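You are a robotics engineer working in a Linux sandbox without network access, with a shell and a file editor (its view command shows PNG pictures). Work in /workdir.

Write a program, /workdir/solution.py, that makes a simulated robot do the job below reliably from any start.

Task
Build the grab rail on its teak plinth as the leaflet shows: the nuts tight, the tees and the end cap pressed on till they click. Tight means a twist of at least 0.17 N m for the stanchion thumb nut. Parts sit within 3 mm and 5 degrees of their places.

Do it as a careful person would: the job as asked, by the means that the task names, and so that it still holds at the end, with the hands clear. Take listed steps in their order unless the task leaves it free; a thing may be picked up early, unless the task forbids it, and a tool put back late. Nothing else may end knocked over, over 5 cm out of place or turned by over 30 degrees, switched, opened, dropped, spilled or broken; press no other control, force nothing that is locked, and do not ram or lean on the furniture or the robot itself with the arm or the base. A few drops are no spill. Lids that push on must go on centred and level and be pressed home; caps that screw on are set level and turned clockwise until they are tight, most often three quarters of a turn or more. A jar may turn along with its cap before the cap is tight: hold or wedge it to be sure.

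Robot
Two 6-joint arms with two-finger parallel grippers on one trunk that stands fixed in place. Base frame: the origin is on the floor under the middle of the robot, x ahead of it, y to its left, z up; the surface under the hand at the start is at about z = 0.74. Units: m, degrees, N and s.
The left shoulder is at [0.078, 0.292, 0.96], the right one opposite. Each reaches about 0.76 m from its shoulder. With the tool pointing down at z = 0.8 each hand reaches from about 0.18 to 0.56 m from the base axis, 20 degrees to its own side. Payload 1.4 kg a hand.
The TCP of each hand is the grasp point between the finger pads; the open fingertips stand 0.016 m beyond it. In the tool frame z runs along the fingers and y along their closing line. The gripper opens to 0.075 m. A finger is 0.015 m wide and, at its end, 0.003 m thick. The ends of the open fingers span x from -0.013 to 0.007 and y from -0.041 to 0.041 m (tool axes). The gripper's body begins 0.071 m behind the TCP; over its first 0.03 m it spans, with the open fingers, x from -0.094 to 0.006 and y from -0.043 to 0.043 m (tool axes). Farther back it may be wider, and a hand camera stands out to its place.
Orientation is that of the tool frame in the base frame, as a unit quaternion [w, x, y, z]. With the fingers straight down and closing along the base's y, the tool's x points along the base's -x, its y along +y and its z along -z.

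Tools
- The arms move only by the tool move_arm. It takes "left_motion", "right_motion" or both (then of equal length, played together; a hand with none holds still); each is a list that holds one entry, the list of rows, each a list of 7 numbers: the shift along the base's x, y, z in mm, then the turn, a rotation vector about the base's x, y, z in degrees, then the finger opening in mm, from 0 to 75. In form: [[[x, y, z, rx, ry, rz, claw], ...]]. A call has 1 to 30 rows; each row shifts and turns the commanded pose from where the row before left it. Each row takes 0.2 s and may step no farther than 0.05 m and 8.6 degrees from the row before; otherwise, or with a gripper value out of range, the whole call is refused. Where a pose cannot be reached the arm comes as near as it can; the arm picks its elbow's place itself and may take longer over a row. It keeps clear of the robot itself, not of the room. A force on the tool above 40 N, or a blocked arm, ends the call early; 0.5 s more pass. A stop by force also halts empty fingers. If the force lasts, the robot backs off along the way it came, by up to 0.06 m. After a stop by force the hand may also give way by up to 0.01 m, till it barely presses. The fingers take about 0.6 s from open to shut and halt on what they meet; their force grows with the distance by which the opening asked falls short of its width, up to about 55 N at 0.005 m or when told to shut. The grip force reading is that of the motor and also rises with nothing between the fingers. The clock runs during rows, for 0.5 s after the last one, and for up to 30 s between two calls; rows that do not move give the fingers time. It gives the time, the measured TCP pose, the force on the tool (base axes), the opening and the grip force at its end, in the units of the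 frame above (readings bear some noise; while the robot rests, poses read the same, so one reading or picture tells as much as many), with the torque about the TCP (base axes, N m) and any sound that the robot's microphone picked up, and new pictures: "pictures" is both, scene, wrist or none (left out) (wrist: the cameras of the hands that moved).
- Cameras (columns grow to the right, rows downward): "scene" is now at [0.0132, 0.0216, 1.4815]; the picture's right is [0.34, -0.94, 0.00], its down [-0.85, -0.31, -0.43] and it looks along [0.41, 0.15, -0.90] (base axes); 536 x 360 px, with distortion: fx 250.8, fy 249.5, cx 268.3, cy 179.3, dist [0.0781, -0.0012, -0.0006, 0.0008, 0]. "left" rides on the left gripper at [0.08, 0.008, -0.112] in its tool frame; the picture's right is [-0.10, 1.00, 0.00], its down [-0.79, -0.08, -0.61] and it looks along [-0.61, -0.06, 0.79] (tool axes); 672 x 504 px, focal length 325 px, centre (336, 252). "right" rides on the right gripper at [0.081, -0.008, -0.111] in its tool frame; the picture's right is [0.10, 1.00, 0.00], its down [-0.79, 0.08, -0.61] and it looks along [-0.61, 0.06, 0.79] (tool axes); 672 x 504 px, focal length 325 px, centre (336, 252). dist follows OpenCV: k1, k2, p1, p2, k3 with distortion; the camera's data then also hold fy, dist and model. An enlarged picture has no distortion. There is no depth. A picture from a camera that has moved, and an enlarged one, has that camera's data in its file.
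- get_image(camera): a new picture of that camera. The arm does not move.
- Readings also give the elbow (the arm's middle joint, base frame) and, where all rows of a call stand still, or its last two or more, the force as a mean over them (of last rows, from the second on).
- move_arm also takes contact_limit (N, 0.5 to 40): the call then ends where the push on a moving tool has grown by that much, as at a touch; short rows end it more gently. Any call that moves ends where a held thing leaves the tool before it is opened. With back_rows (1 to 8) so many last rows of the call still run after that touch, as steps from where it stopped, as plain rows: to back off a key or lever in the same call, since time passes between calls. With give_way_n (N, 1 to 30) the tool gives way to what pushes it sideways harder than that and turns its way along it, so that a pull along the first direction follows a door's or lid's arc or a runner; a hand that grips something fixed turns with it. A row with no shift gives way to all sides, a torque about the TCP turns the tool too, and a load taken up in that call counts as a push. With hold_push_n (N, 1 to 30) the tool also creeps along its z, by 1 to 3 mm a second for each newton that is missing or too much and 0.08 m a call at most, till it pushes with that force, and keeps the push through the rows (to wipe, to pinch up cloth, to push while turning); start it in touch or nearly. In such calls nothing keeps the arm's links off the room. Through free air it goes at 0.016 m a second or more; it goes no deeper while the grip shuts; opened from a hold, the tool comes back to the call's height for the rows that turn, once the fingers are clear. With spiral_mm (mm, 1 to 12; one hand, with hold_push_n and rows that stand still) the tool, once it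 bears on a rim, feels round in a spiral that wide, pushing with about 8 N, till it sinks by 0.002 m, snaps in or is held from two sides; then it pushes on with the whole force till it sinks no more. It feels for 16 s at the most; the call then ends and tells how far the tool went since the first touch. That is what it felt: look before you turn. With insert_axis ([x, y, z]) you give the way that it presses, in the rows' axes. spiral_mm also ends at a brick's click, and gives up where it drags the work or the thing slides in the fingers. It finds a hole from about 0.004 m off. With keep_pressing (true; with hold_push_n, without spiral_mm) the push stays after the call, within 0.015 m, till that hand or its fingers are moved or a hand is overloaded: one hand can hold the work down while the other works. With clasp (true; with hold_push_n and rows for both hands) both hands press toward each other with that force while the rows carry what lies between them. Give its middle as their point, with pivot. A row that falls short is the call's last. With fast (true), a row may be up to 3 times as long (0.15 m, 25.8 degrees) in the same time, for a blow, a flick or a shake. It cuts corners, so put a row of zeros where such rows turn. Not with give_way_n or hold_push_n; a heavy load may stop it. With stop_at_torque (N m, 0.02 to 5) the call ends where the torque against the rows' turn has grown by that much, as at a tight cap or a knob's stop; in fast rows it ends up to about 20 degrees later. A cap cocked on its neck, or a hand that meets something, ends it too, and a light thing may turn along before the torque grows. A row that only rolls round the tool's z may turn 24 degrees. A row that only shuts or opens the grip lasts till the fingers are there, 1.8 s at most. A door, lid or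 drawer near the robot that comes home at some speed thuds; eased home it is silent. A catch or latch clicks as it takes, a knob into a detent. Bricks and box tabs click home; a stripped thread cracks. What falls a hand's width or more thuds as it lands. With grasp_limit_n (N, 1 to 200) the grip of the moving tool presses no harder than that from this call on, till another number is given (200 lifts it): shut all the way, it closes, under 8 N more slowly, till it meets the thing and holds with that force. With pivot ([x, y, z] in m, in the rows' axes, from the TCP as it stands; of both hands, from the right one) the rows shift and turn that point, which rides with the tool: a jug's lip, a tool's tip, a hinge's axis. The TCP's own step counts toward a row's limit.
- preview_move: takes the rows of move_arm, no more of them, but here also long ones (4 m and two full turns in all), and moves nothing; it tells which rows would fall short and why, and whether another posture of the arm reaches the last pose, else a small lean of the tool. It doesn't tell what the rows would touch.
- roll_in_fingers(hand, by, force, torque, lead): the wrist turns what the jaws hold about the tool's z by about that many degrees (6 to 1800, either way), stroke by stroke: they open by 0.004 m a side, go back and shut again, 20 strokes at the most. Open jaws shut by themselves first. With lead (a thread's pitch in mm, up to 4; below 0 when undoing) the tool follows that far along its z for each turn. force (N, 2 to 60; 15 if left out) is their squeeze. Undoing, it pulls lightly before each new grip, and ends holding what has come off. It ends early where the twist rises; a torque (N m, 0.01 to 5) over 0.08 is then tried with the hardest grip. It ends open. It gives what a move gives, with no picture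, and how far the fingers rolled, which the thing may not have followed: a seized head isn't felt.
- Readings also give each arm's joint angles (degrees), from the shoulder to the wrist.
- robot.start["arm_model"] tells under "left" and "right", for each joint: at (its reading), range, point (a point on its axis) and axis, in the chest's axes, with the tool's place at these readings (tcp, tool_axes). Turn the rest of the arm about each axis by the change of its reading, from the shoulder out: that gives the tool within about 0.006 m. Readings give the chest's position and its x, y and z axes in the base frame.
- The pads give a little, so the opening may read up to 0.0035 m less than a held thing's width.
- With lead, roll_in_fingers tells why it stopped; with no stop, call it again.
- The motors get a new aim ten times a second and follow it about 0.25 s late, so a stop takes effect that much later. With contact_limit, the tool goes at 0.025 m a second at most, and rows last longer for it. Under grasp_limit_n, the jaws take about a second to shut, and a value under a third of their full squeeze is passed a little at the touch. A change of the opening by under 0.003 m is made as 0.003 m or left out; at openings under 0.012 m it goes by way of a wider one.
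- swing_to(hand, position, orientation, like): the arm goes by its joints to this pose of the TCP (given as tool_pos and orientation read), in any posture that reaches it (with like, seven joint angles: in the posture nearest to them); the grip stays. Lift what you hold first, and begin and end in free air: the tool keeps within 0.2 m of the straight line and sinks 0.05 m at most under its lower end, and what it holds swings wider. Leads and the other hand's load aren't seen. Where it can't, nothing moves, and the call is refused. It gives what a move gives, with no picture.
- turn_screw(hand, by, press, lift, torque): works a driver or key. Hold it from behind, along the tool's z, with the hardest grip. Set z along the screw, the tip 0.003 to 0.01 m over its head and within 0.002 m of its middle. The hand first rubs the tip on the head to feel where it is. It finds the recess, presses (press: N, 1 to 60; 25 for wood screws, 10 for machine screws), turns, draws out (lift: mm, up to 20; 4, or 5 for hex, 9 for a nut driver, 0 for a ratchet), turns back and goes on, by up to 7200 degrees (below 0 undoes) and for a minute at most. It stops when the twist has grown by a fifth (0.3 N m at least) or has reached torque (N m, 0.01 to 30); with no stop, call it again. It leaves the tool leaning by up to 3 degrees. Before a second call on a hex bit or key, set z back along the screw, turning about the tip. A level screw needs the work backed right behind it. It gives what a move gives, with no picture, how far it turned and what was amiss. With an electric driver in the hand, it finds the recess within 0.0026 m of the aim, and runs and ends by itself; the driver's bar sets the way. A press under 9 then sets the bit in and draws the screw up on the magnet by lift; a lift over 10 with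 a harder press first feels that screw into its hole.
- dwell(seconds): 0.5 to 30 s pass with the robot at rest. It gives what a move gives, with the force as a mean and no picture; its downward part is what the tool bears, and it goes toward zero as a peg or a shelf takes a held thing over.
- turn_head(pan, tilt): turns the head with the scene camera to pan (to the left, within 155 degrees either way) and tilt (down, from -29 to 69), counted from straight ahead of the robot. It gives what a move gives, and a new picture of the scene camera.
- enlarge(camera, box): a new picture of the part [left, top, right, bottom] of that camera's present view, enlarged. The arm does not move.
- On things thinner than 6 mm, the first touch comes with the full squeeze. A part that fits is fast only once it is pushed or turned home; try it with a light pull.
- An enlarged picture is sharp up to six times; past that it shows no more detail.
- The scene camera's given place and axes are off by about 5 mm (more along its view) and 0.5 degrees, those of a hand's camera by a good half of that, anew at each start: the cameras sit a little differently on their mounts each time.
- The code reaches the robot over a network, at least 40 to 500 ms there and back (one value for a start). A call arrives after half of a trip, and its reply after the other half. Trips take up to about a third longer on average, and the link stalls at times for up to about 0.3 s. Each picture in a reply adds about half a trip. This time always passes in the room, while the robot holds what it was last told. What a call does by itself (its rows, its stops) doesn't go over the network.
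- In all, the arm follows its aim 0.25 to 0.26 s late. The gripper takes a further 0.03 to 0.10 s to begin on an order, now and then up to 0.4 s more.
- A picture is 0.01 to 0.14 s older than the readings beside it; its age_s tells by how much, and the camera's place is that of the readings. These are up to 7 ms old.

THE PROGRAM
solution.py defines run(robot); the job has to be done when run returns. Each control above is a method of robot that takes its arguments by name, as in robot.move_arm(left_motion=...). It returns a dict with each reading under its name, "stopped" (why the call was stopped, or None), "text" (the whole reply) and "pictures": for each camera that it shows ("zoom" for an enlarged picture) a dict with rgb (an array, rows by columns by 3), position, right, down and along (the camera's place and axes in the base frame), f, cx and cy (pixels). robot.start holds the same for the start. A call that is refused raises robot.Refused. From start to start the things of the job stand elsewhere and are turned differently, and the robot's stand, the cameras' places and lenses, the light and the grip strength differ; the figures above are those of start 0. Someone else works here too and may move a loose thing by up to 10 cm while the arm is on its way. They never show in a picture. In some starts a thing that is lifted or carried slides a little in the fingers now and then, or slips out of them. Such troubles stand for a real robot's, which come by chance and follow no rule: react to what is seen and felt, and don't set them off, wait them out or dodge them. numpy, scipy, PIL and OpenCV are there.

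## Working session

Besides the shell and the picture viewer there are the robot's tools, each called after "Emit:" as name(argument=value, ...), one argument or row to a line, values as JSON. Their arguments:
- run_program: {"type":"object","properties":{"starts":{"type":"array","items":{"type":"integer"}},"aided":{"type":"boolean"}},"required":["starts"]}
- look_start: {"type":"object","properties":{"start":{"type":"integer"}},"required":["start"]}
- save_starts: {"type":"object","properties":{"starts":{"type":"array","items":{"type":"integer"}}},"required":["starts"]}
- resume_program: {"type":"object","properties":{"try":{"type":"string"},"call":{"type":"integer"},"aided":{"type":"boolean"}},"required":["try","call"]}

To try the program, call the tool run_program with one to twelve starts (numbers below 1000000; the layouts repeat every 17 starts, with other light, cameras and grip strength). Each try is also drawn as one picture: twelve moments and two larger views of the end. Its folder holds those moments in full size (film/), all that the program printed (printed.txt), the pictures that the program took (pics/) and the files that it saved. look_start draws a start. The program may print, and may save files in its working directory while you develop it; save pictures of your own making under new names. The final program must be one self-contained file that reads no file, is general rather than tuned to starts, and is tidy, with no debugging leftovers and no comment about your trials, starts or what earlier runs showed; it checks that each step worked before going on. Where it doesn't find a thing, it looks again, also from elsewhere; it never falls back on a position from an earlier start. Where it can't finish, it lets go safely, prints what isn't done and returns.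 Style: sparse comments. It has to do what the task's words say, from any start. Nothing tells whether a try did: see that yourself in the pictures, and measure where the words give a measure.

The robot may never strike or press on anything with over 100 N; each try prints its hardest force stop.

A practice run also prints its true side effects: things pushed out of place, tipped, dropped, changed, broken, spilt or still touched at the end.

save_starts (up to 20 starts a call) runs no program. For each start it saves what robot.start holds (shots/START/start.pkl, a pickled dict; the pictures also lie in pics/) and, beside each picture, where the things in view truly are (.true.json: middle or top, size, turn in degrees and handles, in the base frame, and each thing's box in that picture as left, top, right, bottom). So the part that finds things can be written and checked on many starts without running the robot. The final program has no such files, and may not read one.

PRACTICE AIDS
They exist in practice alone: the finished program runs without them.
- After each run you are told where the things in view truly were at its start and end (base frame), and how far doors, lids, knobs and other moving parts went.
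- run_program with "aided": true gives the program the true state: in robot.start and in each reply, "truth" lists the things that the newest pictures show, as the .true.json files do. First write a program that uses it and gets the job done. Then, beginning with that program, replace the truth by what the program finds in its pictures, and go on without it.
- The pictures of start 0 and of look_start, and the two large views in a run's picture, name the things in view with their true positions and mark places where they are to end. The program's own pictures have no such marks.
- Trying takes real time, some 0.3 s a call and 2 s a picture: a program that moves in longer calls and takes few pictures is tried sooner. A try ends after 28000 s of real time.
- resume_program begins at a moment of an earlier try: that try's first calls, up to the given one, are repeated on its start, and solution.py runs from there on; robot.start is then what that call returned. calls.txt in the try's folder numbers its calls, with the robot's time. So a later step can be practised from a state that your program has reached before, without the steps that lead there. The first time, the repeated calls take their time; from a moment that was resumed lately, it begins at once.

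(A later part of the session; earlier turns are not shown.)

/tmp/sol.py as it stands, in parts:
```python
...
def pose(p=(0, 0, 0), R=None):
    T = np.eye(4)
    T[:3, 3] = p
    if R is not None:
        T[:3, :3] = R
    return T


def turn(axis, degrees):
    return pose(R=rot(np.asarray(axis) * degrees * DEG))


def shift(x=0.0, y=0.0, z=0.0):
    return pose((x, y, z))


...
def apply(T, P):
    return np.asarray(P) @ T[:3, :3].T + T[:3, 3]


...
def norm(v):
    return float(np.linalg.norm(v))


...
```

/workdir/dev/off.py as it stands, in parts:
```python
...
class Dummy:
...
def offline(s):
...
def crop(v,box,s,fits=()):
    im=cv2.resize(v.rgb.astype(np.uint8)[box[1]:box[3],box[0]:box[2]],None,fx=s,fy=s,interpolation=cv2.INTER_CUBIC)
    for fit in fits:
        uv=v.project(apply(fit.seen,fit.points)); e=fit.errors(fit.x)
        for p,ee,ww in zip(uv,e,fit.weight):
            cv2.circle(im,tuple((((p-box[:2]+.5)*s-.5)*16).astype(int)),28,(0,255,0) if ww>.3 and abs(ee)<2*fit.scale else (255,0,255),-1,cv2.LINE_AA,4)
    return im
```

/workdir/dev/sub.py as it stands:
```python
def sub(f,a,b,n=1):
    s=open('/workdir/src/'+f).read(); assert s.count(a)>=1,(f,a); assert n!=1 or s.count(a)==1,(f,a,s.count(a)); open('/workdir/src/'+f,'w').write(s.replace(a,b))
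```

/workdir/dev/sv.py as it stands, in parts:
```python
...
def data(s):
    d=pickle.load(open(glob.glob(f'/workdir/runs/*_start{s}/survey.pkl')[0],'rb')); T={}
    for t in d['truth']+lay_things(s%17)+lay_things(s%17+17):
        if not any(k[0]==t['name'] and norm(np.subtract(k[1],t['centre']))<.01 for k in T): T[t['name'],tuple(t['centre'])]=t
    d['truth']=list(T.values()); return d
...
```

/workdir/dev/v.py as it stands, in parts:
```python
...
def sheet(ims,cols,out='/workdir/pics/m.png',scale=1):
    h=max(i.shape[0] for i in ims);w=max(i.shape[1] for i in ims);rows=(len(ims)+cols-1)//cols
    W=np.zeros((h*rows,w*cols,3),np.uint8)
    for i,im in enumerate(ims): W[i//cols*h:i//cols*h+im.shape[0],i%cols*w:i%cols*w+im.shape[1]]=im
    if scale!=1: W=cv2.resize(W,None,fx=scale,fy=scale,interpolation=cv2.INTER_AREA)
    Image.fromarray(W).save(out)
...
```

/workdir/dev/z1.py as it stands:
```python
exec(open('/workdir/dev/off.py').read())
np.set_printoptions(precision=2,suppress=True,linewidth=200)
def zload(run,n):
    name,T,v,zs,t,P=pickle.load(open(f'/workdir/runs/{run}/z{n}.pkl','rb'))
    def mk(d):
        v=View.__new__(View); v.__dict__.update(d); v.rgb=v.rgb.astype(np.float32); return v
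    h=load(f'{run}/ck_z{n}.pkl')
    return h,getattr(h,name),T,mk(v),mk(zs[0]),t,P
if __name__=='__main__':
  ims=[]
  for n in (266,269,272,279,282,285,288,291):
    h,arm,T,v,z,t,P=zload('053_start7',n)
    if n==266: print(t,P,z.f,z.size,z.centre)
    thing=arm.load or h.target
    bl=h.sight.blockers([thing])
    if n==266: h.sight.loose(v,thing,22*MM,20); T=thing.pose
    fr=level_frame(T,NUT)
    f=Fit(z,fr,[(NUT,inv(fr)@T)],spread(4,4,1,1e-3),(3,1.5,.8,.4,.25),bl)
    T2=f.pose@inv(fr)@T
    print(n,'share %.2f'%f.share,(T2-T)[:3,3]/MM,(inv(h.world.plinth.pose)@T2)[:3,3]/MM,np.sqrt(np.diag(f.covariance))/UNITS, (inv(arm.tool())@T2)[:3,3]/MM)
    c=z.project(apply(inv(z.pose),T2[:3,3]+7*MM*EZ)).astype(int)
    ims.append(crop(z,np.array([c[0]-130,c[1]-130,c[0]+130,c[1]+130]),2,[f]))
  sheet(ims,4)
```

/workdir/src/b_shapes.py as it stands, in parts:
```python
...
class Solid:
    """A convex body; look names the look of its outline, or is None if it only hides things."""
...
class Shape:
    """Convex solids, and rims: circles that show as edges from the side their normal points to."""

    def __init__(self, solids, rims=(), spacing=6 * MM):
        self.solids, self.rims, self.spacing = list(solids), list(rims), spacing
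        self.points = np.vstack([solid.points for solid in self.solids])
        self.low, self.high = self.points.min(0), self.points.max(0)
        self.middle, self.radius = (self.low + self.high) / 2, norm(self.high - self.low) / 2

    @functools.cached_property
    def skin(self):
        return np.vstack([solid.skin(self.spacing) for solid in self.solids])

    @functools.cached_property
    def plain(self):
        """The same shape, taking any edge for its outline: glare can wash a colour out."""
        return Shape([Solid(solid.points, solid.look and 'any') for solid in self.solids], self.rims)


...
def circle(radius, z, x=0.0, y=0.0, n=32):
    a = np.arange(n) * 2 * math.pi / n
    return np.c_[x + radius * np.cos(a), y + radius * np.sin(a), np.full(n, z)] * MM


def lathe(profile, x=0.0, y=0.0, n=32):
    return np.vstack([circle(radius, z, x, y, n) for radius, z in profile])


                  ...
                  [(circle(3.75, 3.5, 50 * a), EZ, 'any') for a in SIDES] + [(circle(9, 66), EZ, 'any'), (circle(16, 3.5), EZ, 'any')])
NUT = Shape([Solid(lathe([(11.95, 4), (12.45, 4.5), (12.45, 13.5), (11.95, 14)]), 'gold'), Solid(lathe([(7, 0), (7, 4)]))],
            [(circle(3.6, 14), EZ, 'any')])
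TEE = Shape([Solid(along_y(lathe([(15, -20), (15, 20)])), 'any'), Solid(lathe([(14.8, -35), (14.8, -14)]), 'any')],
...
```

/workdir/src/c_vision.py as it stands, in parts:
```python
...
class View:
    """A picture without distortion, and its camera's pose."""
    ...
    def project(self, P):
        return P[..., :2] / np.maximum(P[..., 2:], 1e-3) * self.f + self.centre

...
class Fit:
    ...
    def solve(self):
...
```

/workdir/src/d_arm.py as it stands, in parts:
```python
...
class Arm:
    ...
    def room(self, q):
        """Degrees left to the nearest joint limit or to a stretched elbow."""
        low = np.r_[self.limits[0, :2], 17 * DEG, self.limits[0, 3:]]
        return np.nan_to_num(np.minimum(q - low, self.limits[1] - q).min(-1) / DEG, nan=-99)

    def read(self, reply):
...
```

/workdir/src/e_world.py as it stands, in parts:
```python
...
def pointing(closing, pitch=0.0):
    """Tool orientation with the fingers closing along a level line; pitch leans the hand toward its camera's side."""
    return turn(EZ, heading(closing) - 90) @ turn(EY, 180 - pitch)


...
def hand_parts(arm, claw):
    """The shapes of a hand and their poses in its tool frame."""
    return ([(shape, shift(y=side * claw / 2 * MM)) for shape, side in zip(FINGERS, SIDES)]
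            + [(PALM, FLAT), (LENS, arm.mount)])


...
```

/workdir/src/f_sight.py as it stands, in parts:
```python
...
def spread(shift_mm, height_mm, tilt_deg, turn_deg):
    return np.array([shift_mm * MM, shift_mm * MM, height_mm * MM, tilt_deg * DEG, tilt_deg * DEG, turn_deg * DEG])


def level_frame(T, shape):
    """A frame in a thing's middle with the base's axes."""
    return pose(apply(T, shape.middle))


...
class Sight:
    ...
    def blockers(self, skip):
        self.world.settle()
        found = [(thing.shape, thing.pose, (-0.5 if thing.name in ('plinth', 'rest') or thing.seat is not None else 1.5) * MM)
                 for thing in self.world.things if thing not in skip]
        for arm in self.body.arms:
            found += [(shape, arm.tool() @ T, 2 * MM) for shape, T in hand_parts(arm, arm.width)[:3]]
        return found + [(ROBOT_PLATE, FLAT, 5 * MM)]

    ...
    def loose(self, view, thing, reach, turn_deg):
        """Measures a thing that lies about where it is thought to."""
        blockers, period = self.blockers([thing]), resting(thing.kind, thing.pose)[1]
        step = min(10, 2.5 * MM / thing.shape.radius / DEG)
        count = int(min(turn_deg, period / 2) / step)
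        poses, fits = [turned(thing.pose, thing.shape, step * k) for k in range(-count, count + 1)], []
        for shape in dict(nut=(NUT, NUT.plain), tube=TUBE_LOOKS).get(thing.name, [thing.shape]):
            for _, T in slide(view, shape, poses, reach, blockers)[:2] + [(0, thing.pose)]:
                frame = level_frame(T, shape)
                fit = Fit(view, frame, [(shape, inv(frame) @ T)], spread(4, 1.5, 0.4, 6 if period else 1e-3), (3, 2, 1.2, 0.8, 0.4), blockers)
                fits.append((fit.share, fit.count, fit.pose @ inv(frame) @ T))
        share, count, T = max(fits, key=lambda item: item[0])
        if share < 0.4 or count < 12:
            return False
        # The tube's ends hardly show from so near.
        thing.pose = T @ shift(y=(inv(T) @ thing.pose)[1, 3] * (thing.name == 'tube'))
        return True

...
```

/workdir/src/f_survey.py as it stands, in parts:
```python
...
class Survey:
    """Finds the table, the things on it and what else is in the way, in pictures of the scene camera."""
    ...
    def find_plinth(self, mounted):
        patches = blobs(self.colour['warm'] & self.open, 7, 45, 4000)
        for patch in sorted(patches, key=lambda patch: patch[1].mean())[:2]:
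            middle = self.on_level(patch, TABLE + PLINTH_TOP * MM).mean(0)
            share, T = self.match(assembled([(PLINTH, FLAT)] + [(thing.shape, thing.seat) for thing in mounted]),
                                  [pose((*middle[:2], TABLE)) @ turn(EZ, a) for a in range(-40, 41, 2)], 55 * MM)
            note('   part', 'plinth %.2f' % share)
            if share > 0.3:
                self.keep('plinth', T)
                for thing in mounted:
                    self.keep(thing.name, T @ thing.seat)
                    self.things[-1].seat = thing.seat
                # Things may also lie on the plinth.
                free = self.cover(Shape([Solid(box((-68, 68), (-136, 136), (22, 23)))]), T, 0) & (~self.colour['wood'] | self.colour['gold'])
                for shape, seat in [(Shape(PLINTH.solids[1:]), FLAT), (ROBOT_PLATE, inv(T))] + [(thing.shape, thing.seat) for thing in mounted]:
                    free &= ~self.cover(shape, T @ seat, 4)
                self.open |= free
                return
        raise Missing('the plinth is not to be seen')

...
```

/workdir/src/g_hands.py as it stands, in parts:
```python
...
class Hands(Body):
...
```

```bash
cd /workdir && sed -i "s/note('   part', 'plinth %.2f' % share)/note('   part', 'plinth', [share])/" src/f_survey.py && time python3 dev/t_survey.py 2>&1 | cut -c1-260
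```

```text
17 7s corner [219. 497.]  tee [ 2. -4.  0.] 1 rest [ 5. -2.  0.] -1 n 16 15 clutter 6
     pli:0.97 tub:0.55,0.11 hea:0.41,0.13 gri:0.60 pad:0.90,0.84 sta:0.89,0.65 nut:0.75,0.75 tee:0.49,0.39 cap:0.69,0.06
18 7s corner [219. 397.]  tee [-5.  1.  0.] 0 nut [ 202. -130.   -0.] 0 nut [-6.  0. -0.] 0 nut [-3.  4.  0.] 0 n 15 15 clutter 5
     pli:0.94 tub:0.58,0.09 hea:0.28,0.14 gri:0.59 pad:0.86,0.86 sta:0.83,0.82 nut:0.84,0.71 nut:0.23 tee:0.63,0.51 cap:0.68
19 7s corner [100. 495.]  plinth [-4.  2.  2.] 0 pad [-6. -3.  0.] -1 stanchion [-6. -3.  0.] 0 pad [-4.  7.  0.] -0 stanchion [-4.  8.  0.] 0 grip [-9.  1. -0.] 0 tube [-7.  0. -1.] 0 tee [-7. -3.  0.] 1 tee [-6. 12.  0.] 6 nut [-9. -1.  0.] 0 nut [-8. -3.  0
     pli:0.90 tub:0.45,0.08 hea:0.24,0.06 gri:0.50 pad:0.87,0.72 sta:0.71,0.54 nut:0.67,0.63 tee:0.44,0.43 cap:0.66
20 7s corner [219. 443.]  stanchion [-0. -4.  0.] 0 tee [-3.  1.  0.] 6 n 16 15 clutter 5
     pli:0.93 tub:0.60,0.12 hea:0.28,0.14 gri:0.35 pad:0.85,0.83 sta:0.77,0.71 nut:0.68,0.63 tee:0.46,0.45 cap:0.70
21 7s corner [123. 504.]  stanchion [1. 5. 0.] 0 tee [2. 4. 0.] 1 nut [3. 4. 0.] 0 nut [2. 4. 0.] 0 n 16 15 clutter 6
     pli:0.94 tub:0.54,0.10 hea:0.33,0.09 gri:0.67 pad:0.91,0.85 sta:0.81,0.73 nut:0.67,0.66 tee:0.53,0.48 cap:0.66,0.00
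22 7s corner [268. 504.]  stanchion [0. 5. 0.] 0 grip [ 4.  4. -0.] 1 tube [ 4.  4. -1.] 1 tee [2. 5. 0.] 0 tee [ 6. -1.  0.] 0 nut [3. 5. 0.] 0 nut [1. 6. 0.] 0 nut [ 8. -3.  0.] 0 nut [6. 1. 0.] 0 cap [ 6.  2. -0.] 0 n 16 14 clutter 5
     pli:0.97 tub:0.56,0.08 hea:0.31,0.06 gri:0.54 pad:0.88,0.84 sta:0.92,0.72 nut:0.71,0.66 tee:0.50,0.45 cap:0.67,0.06
23 8s corner [182. 443.]  stanchion [ 2. -4.  0.] -0 tee [ 1. -6.  0.] -2 tee [ 3. -3.  0.] 2 nut [ 3. -3.  0.] 0 nut [ 3. -5.  0.] 0 nut [ 4. -3.  0.] 0 cap [ 4. -4. -0.] 0 rest [ 3. -3.  0.] 0 leaflet [15. -0. -0.] 4 n 16 16 clutter 7
     pli:0.92 tub:0.53,0.08 hea:0.32,0.13 gri:0.53 pad:0.92,0.88 sta:0.84,0.80 nut:0.77,0.72 tee:0.61,0.45 cap:0.71
24 7s corner [314. 403.]  stanchion [2. 4. 0.] 0 pad [-2.  4.  0.] -0 stanchion [-1.  4.  0.] -0 tee [1. 4. 0.] 0 tee [-2.  5.  0.] 2 nut [2. 4. 0.] 0 nut [2. 5. 0.] 0 nut [-2.  5.  0.] 0 nut [-1.  4.  0.] 0 cap [-1.  4. -0.] 0 n 16 14 clutter 4
     pli:0.97 tub:0.65,0.12 hea:0.24,0.08 gri:0.54 pad:0.89,0.84 sta:0.83,0.74 nut:0.71,0.70 tee:0.66,0.60 cap:0.70
25 7s corner [161. 450.]  pad [-2.  5.  0.] -0 stanchion [-2.  5.  0.] 1 grip [-4.  2. -0.] -0 tube [-3.  4. -1.] 0 tee [-4.  4.  0.] -1 nut [-5.  5.  0.] 0 nut [-5.  6.  0.] 0 cap [-4.  6. -0.] 0 leaflet [-3.  8. -1.] -1 n 16 16 clutter 5
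     pli:0.96 tub:0.54,0.15 hea:0.25,0.07 gri:0.46 pad:0.79,0.76 sta:0.72,0.33 nut:0.69,0.67 tee:0.68,0.51 cap:0.65
26 6s corner [123. 445.]  pad [-3. -3.  0.] 1 stanchion [-3. -3. -0.] 0 tee [-5. -4.  0.] 4 nut [-5. -2.  0.] 0 n 16 15 clutter 5
     pli:0.96 tub:0.60,0.10 hea:0.27,0.08 gri:0.65 pad:0.93,0.88 sta:0.86,0.63 nut:0.72,0.68 tee:0.42,0.35 cap:0.74
27 7s corner [267. 491.]  plinth [-3. -3.  2.] 0 pad [-4. -5.  0.] 0 stanchion [-5. -6.  0.] 1 grip [-5. -3. -0.] 0 tube [-5. -5. -1.] 1 tee [-8. -7.  0.] 7 tee [-1.  0.  0.] 5 nut [-6. -7.  0.] 0 nut [-5. -5.  0.] 0 n 16 14 clutter 5
     pli:0.96 tub:0.50,0.10 hea:0.32,0.08 gri:0.38 pad:0.86,0.79 sta:0.87,0.62 nut:0.71,0.65 tee:0.41,0.39 cap:0.68,0.17
28 6s corner [128. 500.]  leaflet [ 3.  3. -0.] 1 n 16 16 clutter 6
     pli:0.95 tub:0.54,0.02 hea:0.31,0.12 gri:0.63 pad:0.88,0.87 sta:0.90,0.71 nut:0.75,0.66 tee:0.57,0.43 cap:0.74,0.00
29 7s corner [268. 404.]  pad [2. 4. 0.] 0 stanchion [2. 6. 0.] 1 grip [ 3.  3. -0.] -0 tee [2. 4. 0.] 0 nut [1. 5. 0.] 0 nut [4. 4. 0.] 0 rest [6. 3. 0.] -0 n 16 15 clutter 4
     pli:0.96 tub:0.56,0.08 hea:0.22,0.14 gri:0.50 pad:0.88,0.86 sta:0.80,0.79 nut:0.71,0.70 tee:0.68,0.58 cap:0.69
30 6s corner [119. 438.]  plinth [ 1. -6.  2.] -0 pad [ 2. -7.  0.] -0 stanchion [ 3. -8.  0.] -1 grip [-0. -7. -0.] -0 tube [-1. -7. -1.] 1 tee [  1. -11.   0.] -1 tee [-1. -2.  0.] 5 nut [ 1. -8.  0.] 0 nut [ 0. -9.  0.] 0 nut [-1. -6.  0.] 0 nut [-2. -5.  0
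     pli:0.96 tub:0.50,0.02 hea:0.29,0.06 gri:0.70 pad:0.86,0.85 sta:0.87,0.71 nut:0.73,0.72 tee:0.57,0.44 cap:0.66
31 7s corner [221. 502.]  stanchion [5. 2. 0.] -0 grip [ 5. -1.  0.] -0 tube [ 5. -0. -1.] 0 tee [6. 3. 0.] 1 nut [6. 1. 0.] 0 nut [ 4. -2.  0.] 0 nut [ 5. -1.  0.] 0 cap [ 4. -2. -0.] 0 rest [ 8. -0.  1.] -0 n 16 15 clutter 6
     pli:0.97 tub:0.55,0.09 hea:0.35,0.09 gri:0.36 pad:0.91,0.89 sta:0.80,0.66 nut:0.73,0.70 tee:0.67,0.55 cap:0.73
32 7s corner [268. 499.]  n 16 14 clutter 5
     pli:0.97 tub:0.54,0.08 hea:0.32,0.07 gri:0.42 pad:0.86,0.86 sta:0.84,0.64 nut:0.67,0.63 tee:0.56,0.48 cap:0.68,0.05
33 8s corner [221. 345.]  tee [-3. -3.  0.] -0 n 15 15 clutter 4
     pli:0.96 tub:0.49,0.14 hea:0.31,0.09 gri:0.53,0.41 pad:0.88,0.88 sta:0.83,0.69 nut:0.74,0.73 tee:0.59,0.55 cap:0.68
real	1m59.213s
user	1m58.699s
sys	0m1.402s
```

```bash
cd /workdir && cat dev/sv.py | head -20; cat > dev/sv3.py <<'EOF'
exec(open('/workdir/dev/sv.py').read())
F=[]
_F=Fit
class Fit(_F):
    def __init__(s,*a,**k): super().__init__(*a,**k); F.append(s)
ims=[]
for s,name in ((18,'nut'),(25,'stanchion'),(31,'grip'),(26,'tee')):
    d=data(s); h=Hands(Dummy(d['start']))
    for a,q in zip(h.arms,d['q']): a.q=q
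    F.clear(); S=Survey(View(d['scene']),[View(t) for t in d['tiles']],h.world)
    for t in d['truth']:
        if NAMES.get(t['name'])==name:
            uv=S.top.project(apply(inv(S.top.pose),t['centre'])).astype(int); R=int(KINDS[name].shape.radius/MM*1.2+8)
            fs=[f for f in F if norm(f.pose[:3,3]-t['centre'])<.02 and abs(f.parts[0][0].radius-KINDS[name].shape.radius)<1e-4]
            fs.sort(key=lambda f:-f.share); print(s,name,[round(f.share,2) for f in fs])
            b=np.array([uv[0]-R,uv[1]-R,uv[0]+R,uv[1]+R]); im=crop(S.top,b,150/R,fs[:1])
            m=cv2.resize(np.uint8(S.colour[LOOKS[name][1]][b[1]:b[3],b[0]:b[2]])*255,im.shape[1::-1])
            ims.append(np.hstack([im,np.dstack([m]*3)]))
sheet(ims,3)
EOF
python3 dev/sv3.py
```

```text
exec(open('/workdir/dev/off.py').read())
def data(s):
    d=pickle.load(open(glob.glob(f'/workdir/runs/*_start{s}/survey.pkl')[0],'rb')); T={}
    for t in d['truth']+lay_things(s%17)+lay_things(s%17+17):
        if not any(k[0]==t['name'] and norm(np.subtract(k[1],t['centre']))<.01 for k in T): T[t['name'],tuple(t['centre'])]=t
    d['truth']=list(T.values()); return d
SET=range(17,34)
18 nut [0.59, 0.59]
18 nut [0.56]
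18 nut [0.89]
18 nut [0.74]
25 stanchion [0.69, 0.69, 0.69]
25 stanchion [0.74, 0.74, 0.73]
31 grip [0.86, 0.86, 0.86]
26 tee [0.44, 0.4, 0.39]
26 tee [0.53, 0.45, 0.45, 0.43, 0.42, 0.4]
```

View /workdir/pics/m.png

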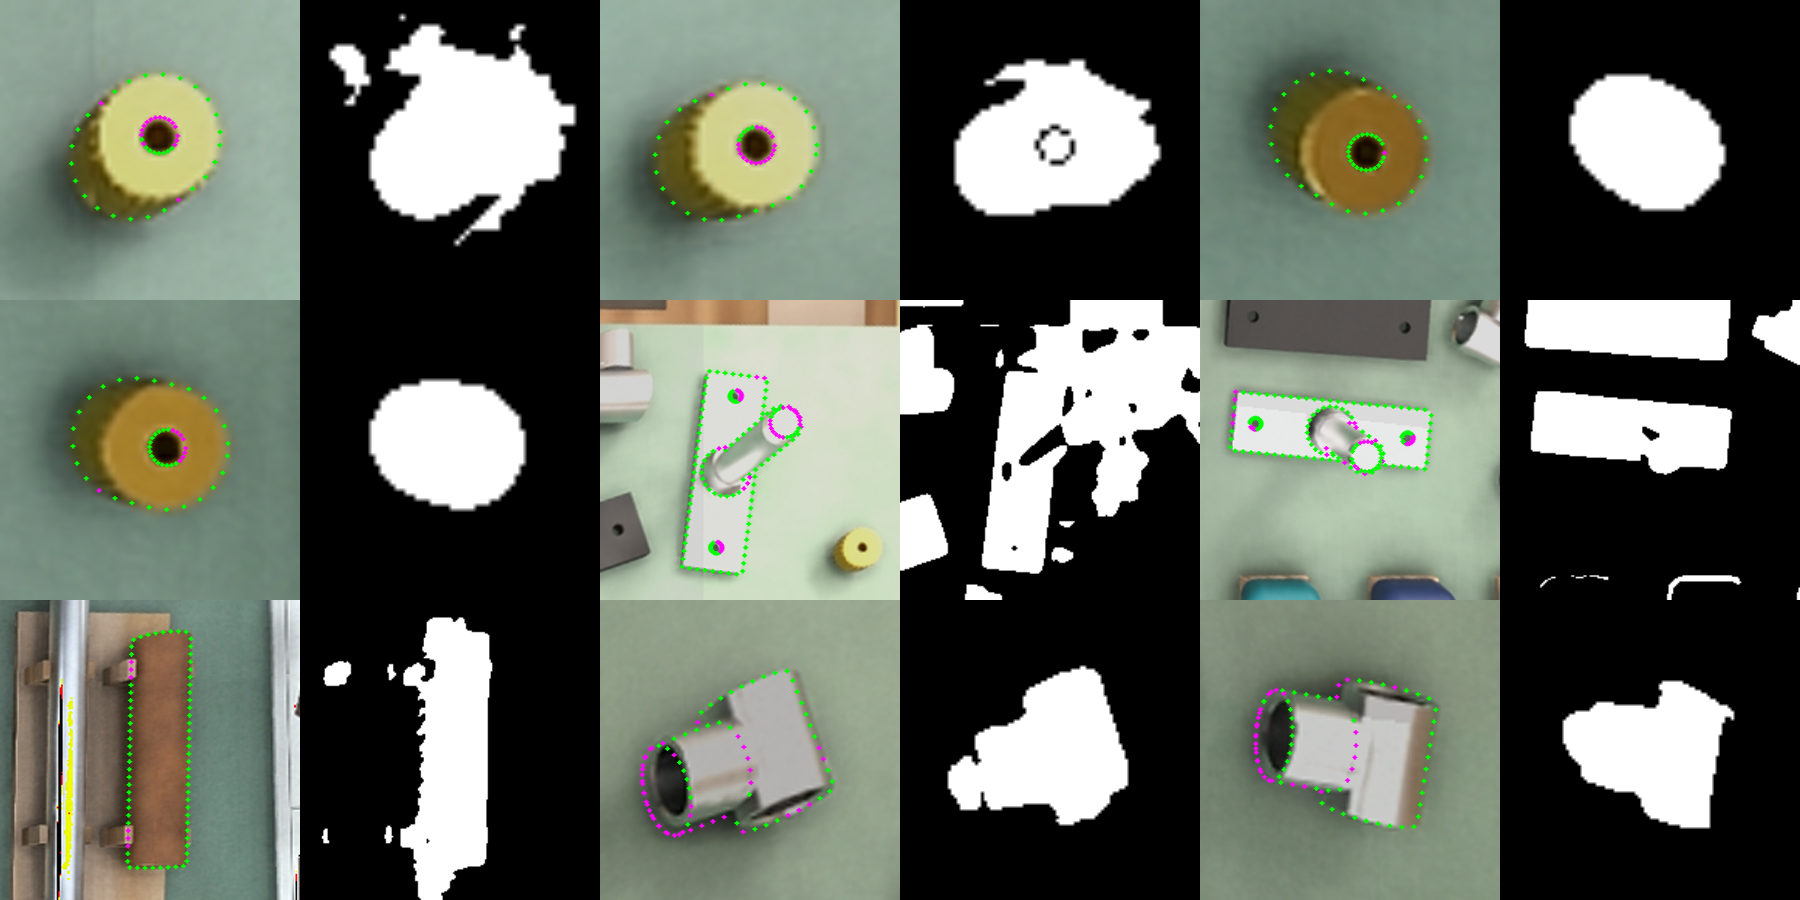

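```bash
cd /workdir && python3 - <<'EOF'
exec(open('/workdir/dev/sub.py').read())
sub('b_shapes.py',"""NUT = Shape([Solid(lathe([(11.95, 4), (12.45, 4.5), (12.45, 13.5), (11.95, 14)]), 'gold'), Solid(lathe([(7, 0), (7, 4)]))],
            [(circle(3.6, 14), EZ, 'any')])""","""# Glare or distance can wash the nut's colour out.
NUT, PALE_NUT = (Shape([Solid(lathe([(11.95, 4), (12.45, 4.5), (12.45, 13.5), (11.95, 14)]), look), Solid(lathe([(7, 0), (7, 4)]))],
                       [(circle(hole, 14), EZ, 'any')]) for look, hole in (('gold', 3.6), ('any', 3.2)))""")
sub('b_shapes.py','''
    @functools.cached_property
    def plain(self):
        """The same shape, taking any edge for its outline: glare can wash a colour out."""
        return Shape([Solid(solid.points, solid.look and 'any') for solid in self.solids], self.rims)
''','')
sub('f_sight.py','NUT.plain','PALE_NUT')
sub('f_survey.py','NUT.plain','PALE_NUT')
EOF
ls runs/056_start7/z*; cat > dev/z3.py <<'EOF'
__name__='x'
exec(open('/workdir/dev/z1.py').read())
run=sys.argv[1]; ims=[]
for n in map(int,sys.argv[2:]):
    h,arm,T,v,z,t,P=zload(run,n); thing=h.target; thing.kind=KINDS[thing.name]; thing.shape=thing.kind.shape; thing.pose=T
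    if thing is not arm.load: h.sight.loose(v,thing,22*MM,180); T=thing.pose
    bl=h.sight.blockers([thing]); fr=level_frame(T,thing.shape)
    f=Fit(z,fr,[(thing.shape,inv(fr)@T)],spread(4,4,2,3),(3,1.5,.8,.4),bl)
    T2=f.pose@inv(fr)@T
    print(n,'share %.2f'%f.share,'z',(T2[2,3]-TABLE)/MM,f.x/UNITS,np.sqrt(np.diag(f.covariance))/UNITS,(apply(T2,thing.shape.middle)-t['centre'])/MM)
    c=z.project(apply(inv(z.pose)@T2,thing.shape.middle)).astype(int); R=int(z.f*thing.shape.radius/norm(T2[:3,3]-z.pose[:3,3])*1.1)
    c=np.clip(c,R,z.size-R)
    ims.append(crop(z,np.array([c[0]-R,c[1]-R,c[0]+R,c[1]+R]),330/R,[f]))
sheet(ims,3)
EOF
python3 dev/z3.py 056_start7 291 293 295 305 307 309
```

```text
runs/056_start7/z265.pkl
runs/056_start7/z267.pkl
runs/056_start7/z269.pkl
runs/056_start7/z276.pkl
runs/056_start7/z279.pkl
runs/056_start7/z282.pkl
runs/056_start7/z288.pkl
runs/056_start7/z291.pkl
runs/056_start7/z293.pkl
runs/056_start7/z295.pkl
runs/056_start7/z307.pkl
runs/056_start7/z309.pkl
291 share 0.75 z 13.193452398664872 [-0.01  0.02 -0.12 -0.14  0.02  0.01] [0.04 0.08 0.29 0.71 0.44 0.16] [-12.     5.24  -1.83]
293 share 0.78 z 13.690130151363888 [ 0.02  0.01 -0.15 -0.78  0.06  0.12] [0.07 0.07 0.3  0.71 0.58 0.18] [-11.87   8.05  -1.45]
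295 share 0.71 z 13.071200883238987 [ 0.01 -0.02 -0.64 -1.38 -0.29  0.22] [0.05 0.04 0.21 0.47 0.42 0.16] [-12.53   6.3   -2.17]Traceback (most recent call last):
  File "/workdir/dev/z3.py", line 5, in <module>
    h,arm,T,v,z,t,P=zload(run,n); thing=h.target; thing.kind=KINDS[thing.name]; thing.shape=thing.kind.shape; thing.pose=T
                    ~~~~~^^^^^^^
  File "<string>", line 4, in zload
FileNotFoundError: [Errno 2] No such file or directory: '/workdir/runs/056_start7/z305.pkl'
```

```bash
cd /workdir && python3 dev/z3.py 056_start7 291 293 295 307 309
```

```text
291 share 0.75 z 13.193452398664872 [-0.01  0.02 -0.12 -0.14  0.02  0.01] [0.04 0.08 0.29 0.71 0.44 0.16] [-12.     5.24  -1.83]
293 share 0.78 z 13.690130151363888 [ 0.02  0.01 -0.15 -0.78  0.06  0.12] [0.07 0.07 0.3  0.71 0.58 0.18] [-11.87   8.05  -1.45]
295 share 0.71 z 13.071200883238987 [ 0.01 -0.02 -0.64 -1.38 -0.29  0.22] [0.05 0.04 0.21 0.47 0.42 0.16] [-12.53   6.3   -2.17]
307 share 0.75 z 32.01321632991727 [ 0.09  0.06 -0.22 -0.02  0.01 -0.  ] [0.13 0.09 0.3  0.17 0.22 0.2 ] [-9.43  8.05 -2.99]
309 share 0.68 z 33.856094227733614 [-0.12 -0.1   0.24  0.15 -0.22  0.03] [0.1  0.07 0.17 0.13 0.18 0.15] [-10.08   7.36  -1.14]
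```

View /workdir/pics/m.png

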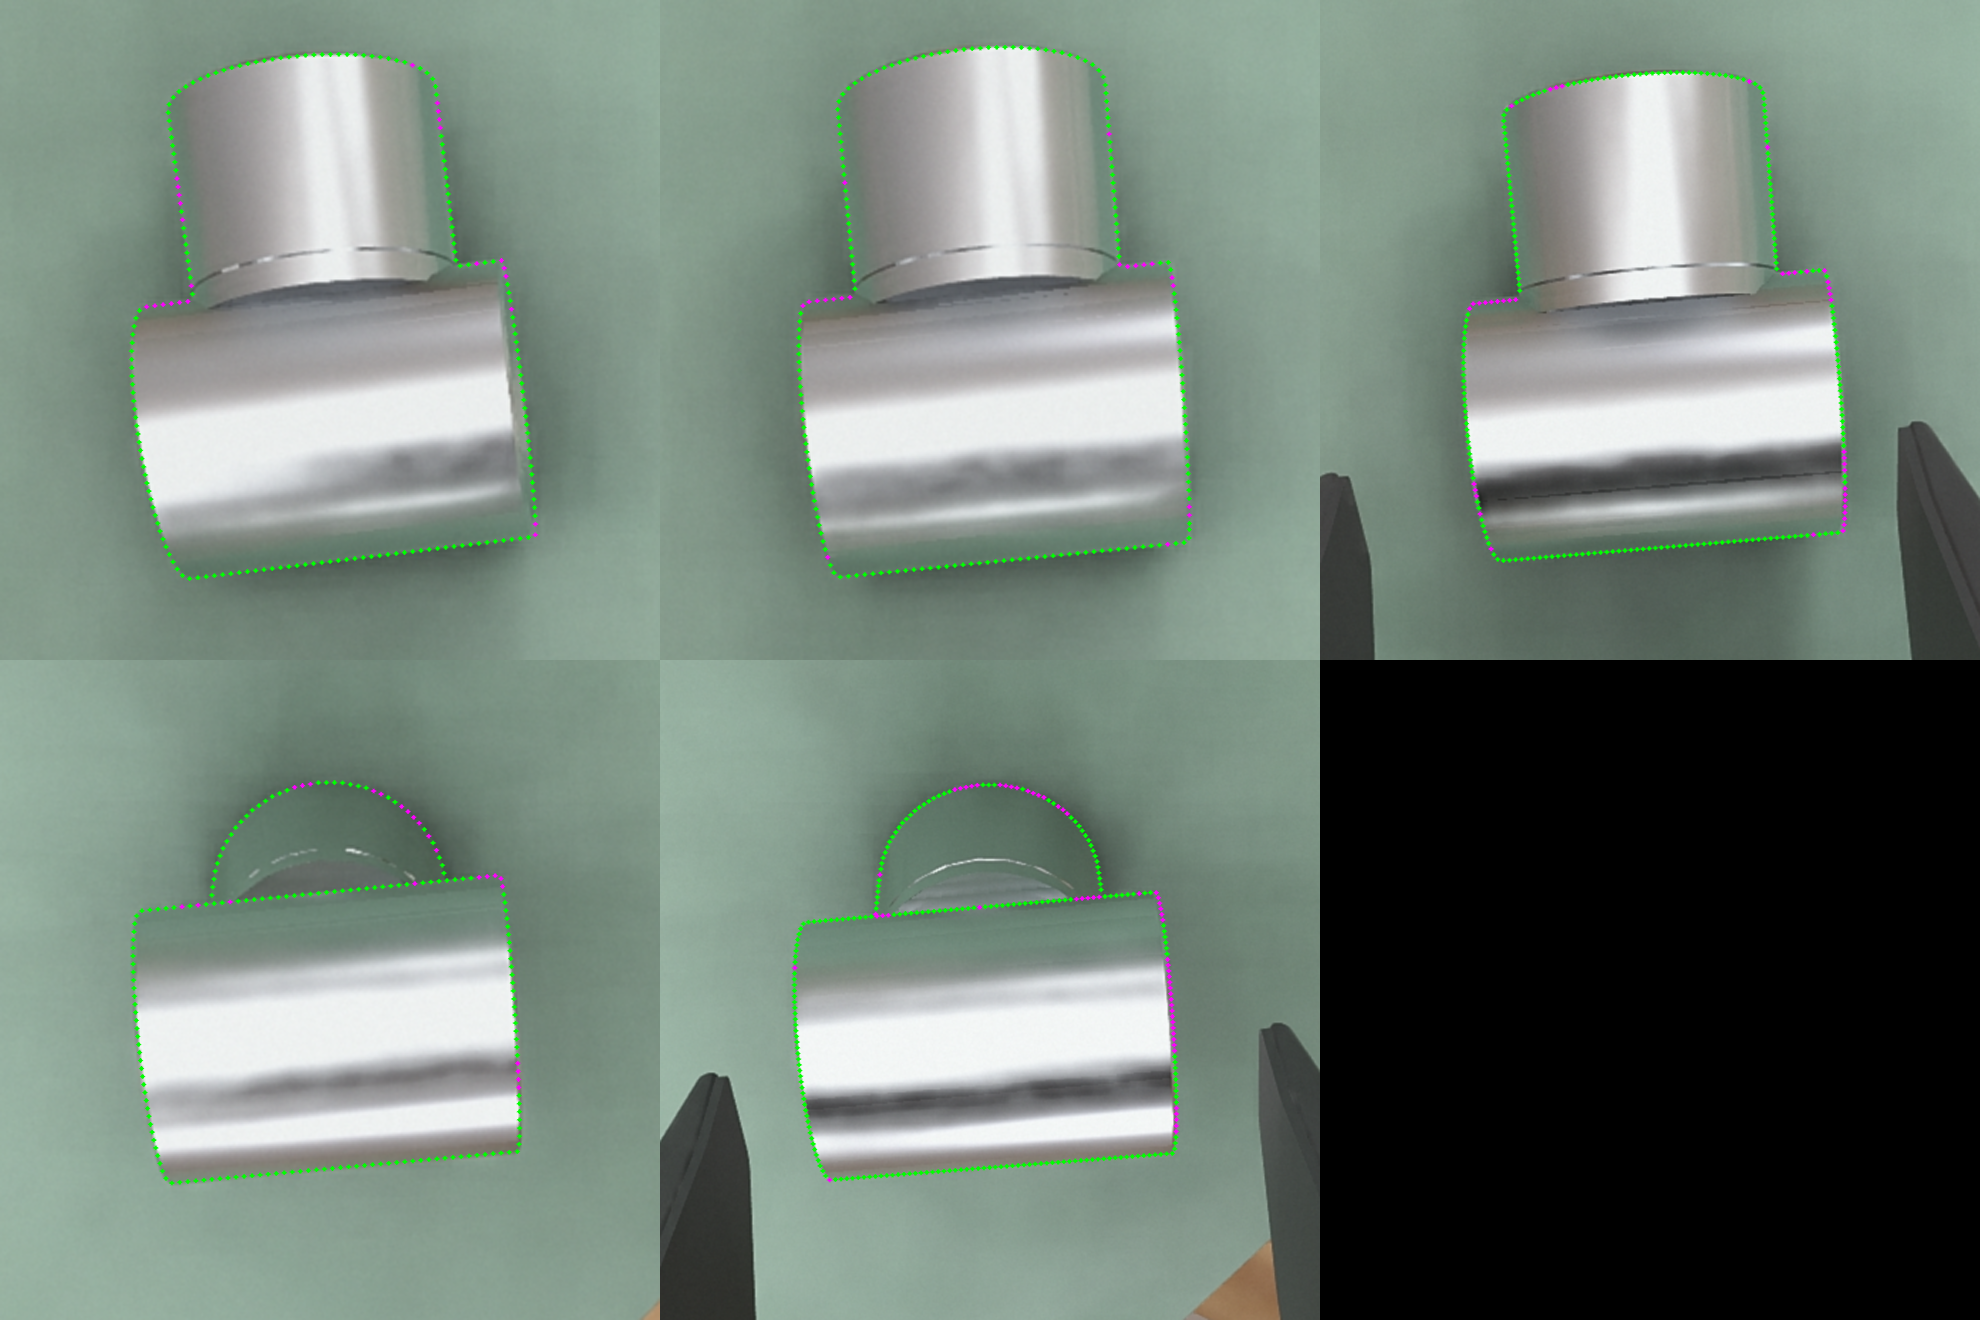

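```bash
cd /workdir && cat > dev/reach.py <<'EOF'
exec(open('/workdir/dev/sv.py').read())
L=[]
for s in range(17,34):
    for t in data(s)['truth']:
        if NAMES.get(t['name']) in('nut','tee','cap','pad','stanchion','grip','tube'):
            c=np.array(t['centre']); d=[norm(c[:2]-(.078,y)) for y in (.292,-.292)]
            n=NAMES[t['name']]
            L.append((round((d[1] if n in('grip','cap') else d[0] if n=='tube' else min(d))*1e3),n,s%17,c[:2]))
L.sort(key=lambda x:-x[0])
for l in L[:22]: print(l)
h=offline(0); a=h.right
print(a.points,a.limits/DEG)
for pitch in (30,40,44,47,50,54,58,62,70):
    for r in np.arange(.8,.4,-.001):
        T=shift(.078+r,-.292,TABLE+.010)@pointing(EY,pitch)@shift(-0.002,0,-.012)
        if a.room(a.solve(T))>2: break
    low=min(apply(T@B,sh.points)[:,2].min() for sh,B in hand_parts(a,40)[2:])
    print(pitch,round(r*1e3),'lens over table %.1f'%((low-TABLE)/MM),'tips %.1f'%((apply(T,FINGERTIPS)[:,2].min()-TABLE)/MM),a.solve(T)/DEG)
for pitch in (50,60,70,80):
    for r in np.arange(.9,.4,-.001):
        T=shift(.078+r,-.292+.044,TABLE+.014)@pointing(EY,pitch)@turn(EZ,90)@shift(0,0,-.016)
        if a.room(a.solve(T))>2: break
    low=min(apply(T@B,sh.points)[:,2].min() for sh,B in hand_parts(a,0)[2:])
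    print('side',pitch,round(r*1e3),'%.1f'%((low-TABLE)/MM),a.solve(T)/DEG)
EOF
python3 dev/reach.py
```

```text
(713, 'grip', 5, array([0.59, 0.2 ]))
(689, 'nut', 7, array([ 0.76, -0.19]))
(679, 'grip', 10, array([0.6 , 0.14]))
(671, 'grip', 15, array([0.6 , 0.13]))
(633, 'grip', 14, array([0.55, 0.14]))
(631, 'grip', 7, array([0.62, 0.03]))
(626, 'grip', 0, array([0.54, 0.14]))
(626, 'nut', 15, array([0.69, 0.42]))
(616, 'cap', 5, array([ 0.62, -0.  ]))
(608, 'grip', 12, array([0.57, 0.06]))
(605, 'tee', 15, array([0.68, 0.33]))
(585, 'nut', 5, array([0.65, 0.4 ]))
(585, 'cap', 7, array([ 0.65, -0.19]))
(584, 'nut', 12, array([0.66, 0.21]))
(580, 'nut', 1, array([0.65, 0.21]))
(577, 'nut', 5, array([ 0.61, -0.07]))
(576, 'grip', 4, array([0.46, 0.14]))
(575, 'grip', 3, array([0.53, 0.06]))
(573, 'grip', 6, array([0.48, 0.12]))
(572, 'tee', 10, array([0.64, 0.38]))
(570, 'nut', 12, array([ 0.61, -0.09]))
(569, 'nut', 7, array([0.65, 0.26]))
[[ 0.06 -0.3   0.92]
 [ 0.08 -0.3   0.96]
 [ 0.08 -0.3   1.22]
 [ 0.32 -0.3   1.28]
 [ 0.36 -0.3   1.21]
 [ 0.32 -0.3   1.17]] [[-148.  -88.    2.  -88.    2. -118.]
 [ 173.  118.  175.   88.  178.  118.]]
30 603 lens over table 61.1 tips 4.2 [ 0.79 83.3  19.01 46.43 90.4   0.68]
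40 644 lens over table 38.2 tips 3.9 [ 0.78 84.53 20.71 33.4  90.5   0.59]
44 659 lens over table 28.8 tips 3.8 [ 0.77 84.97 21.95 27.68 90.54  0.55]
47 670 lens over table 21.7 tips 3.8 [ 0.77 85.87 21.86 23.85 90.57  0.52]
50 681 lens over table 14.5 tips 3.7 [ 0.76 87.76 19.87 20.92 90.59  0.49]
54 694 lens over table 4.3 tips 3.7 [ 0.76 89.19 19.65 15.69 90.62  0.44]
58 705 lens over table -7.1 tips 3.7 [ 0.76 89.39 22.17  8.95 90.65  0.4 ]
62 716 lens over table -18.4 tips 3.8 [ 0.76 91.85 20.24  4.39 90.67  0.35]
70 732 lens over table -40.4 tips 4.0 [ 0.76 94.54 21.52 -7.61 90.71  0.26]
side 50 712 29.9 [ 0.77 90.74 20.3  17.51 90.59 90.49]
side 60 733 14.8 [ 0.77 94.23 21.55  2.71 90.66 90.38]
side 70 744 -0.4 [  0.77  98.8   21.61 -11.95  90.72  90.26]
side 80 744 -15.1 [  0.78 104.83  19.46 -25.84  90.76  90.13]
```

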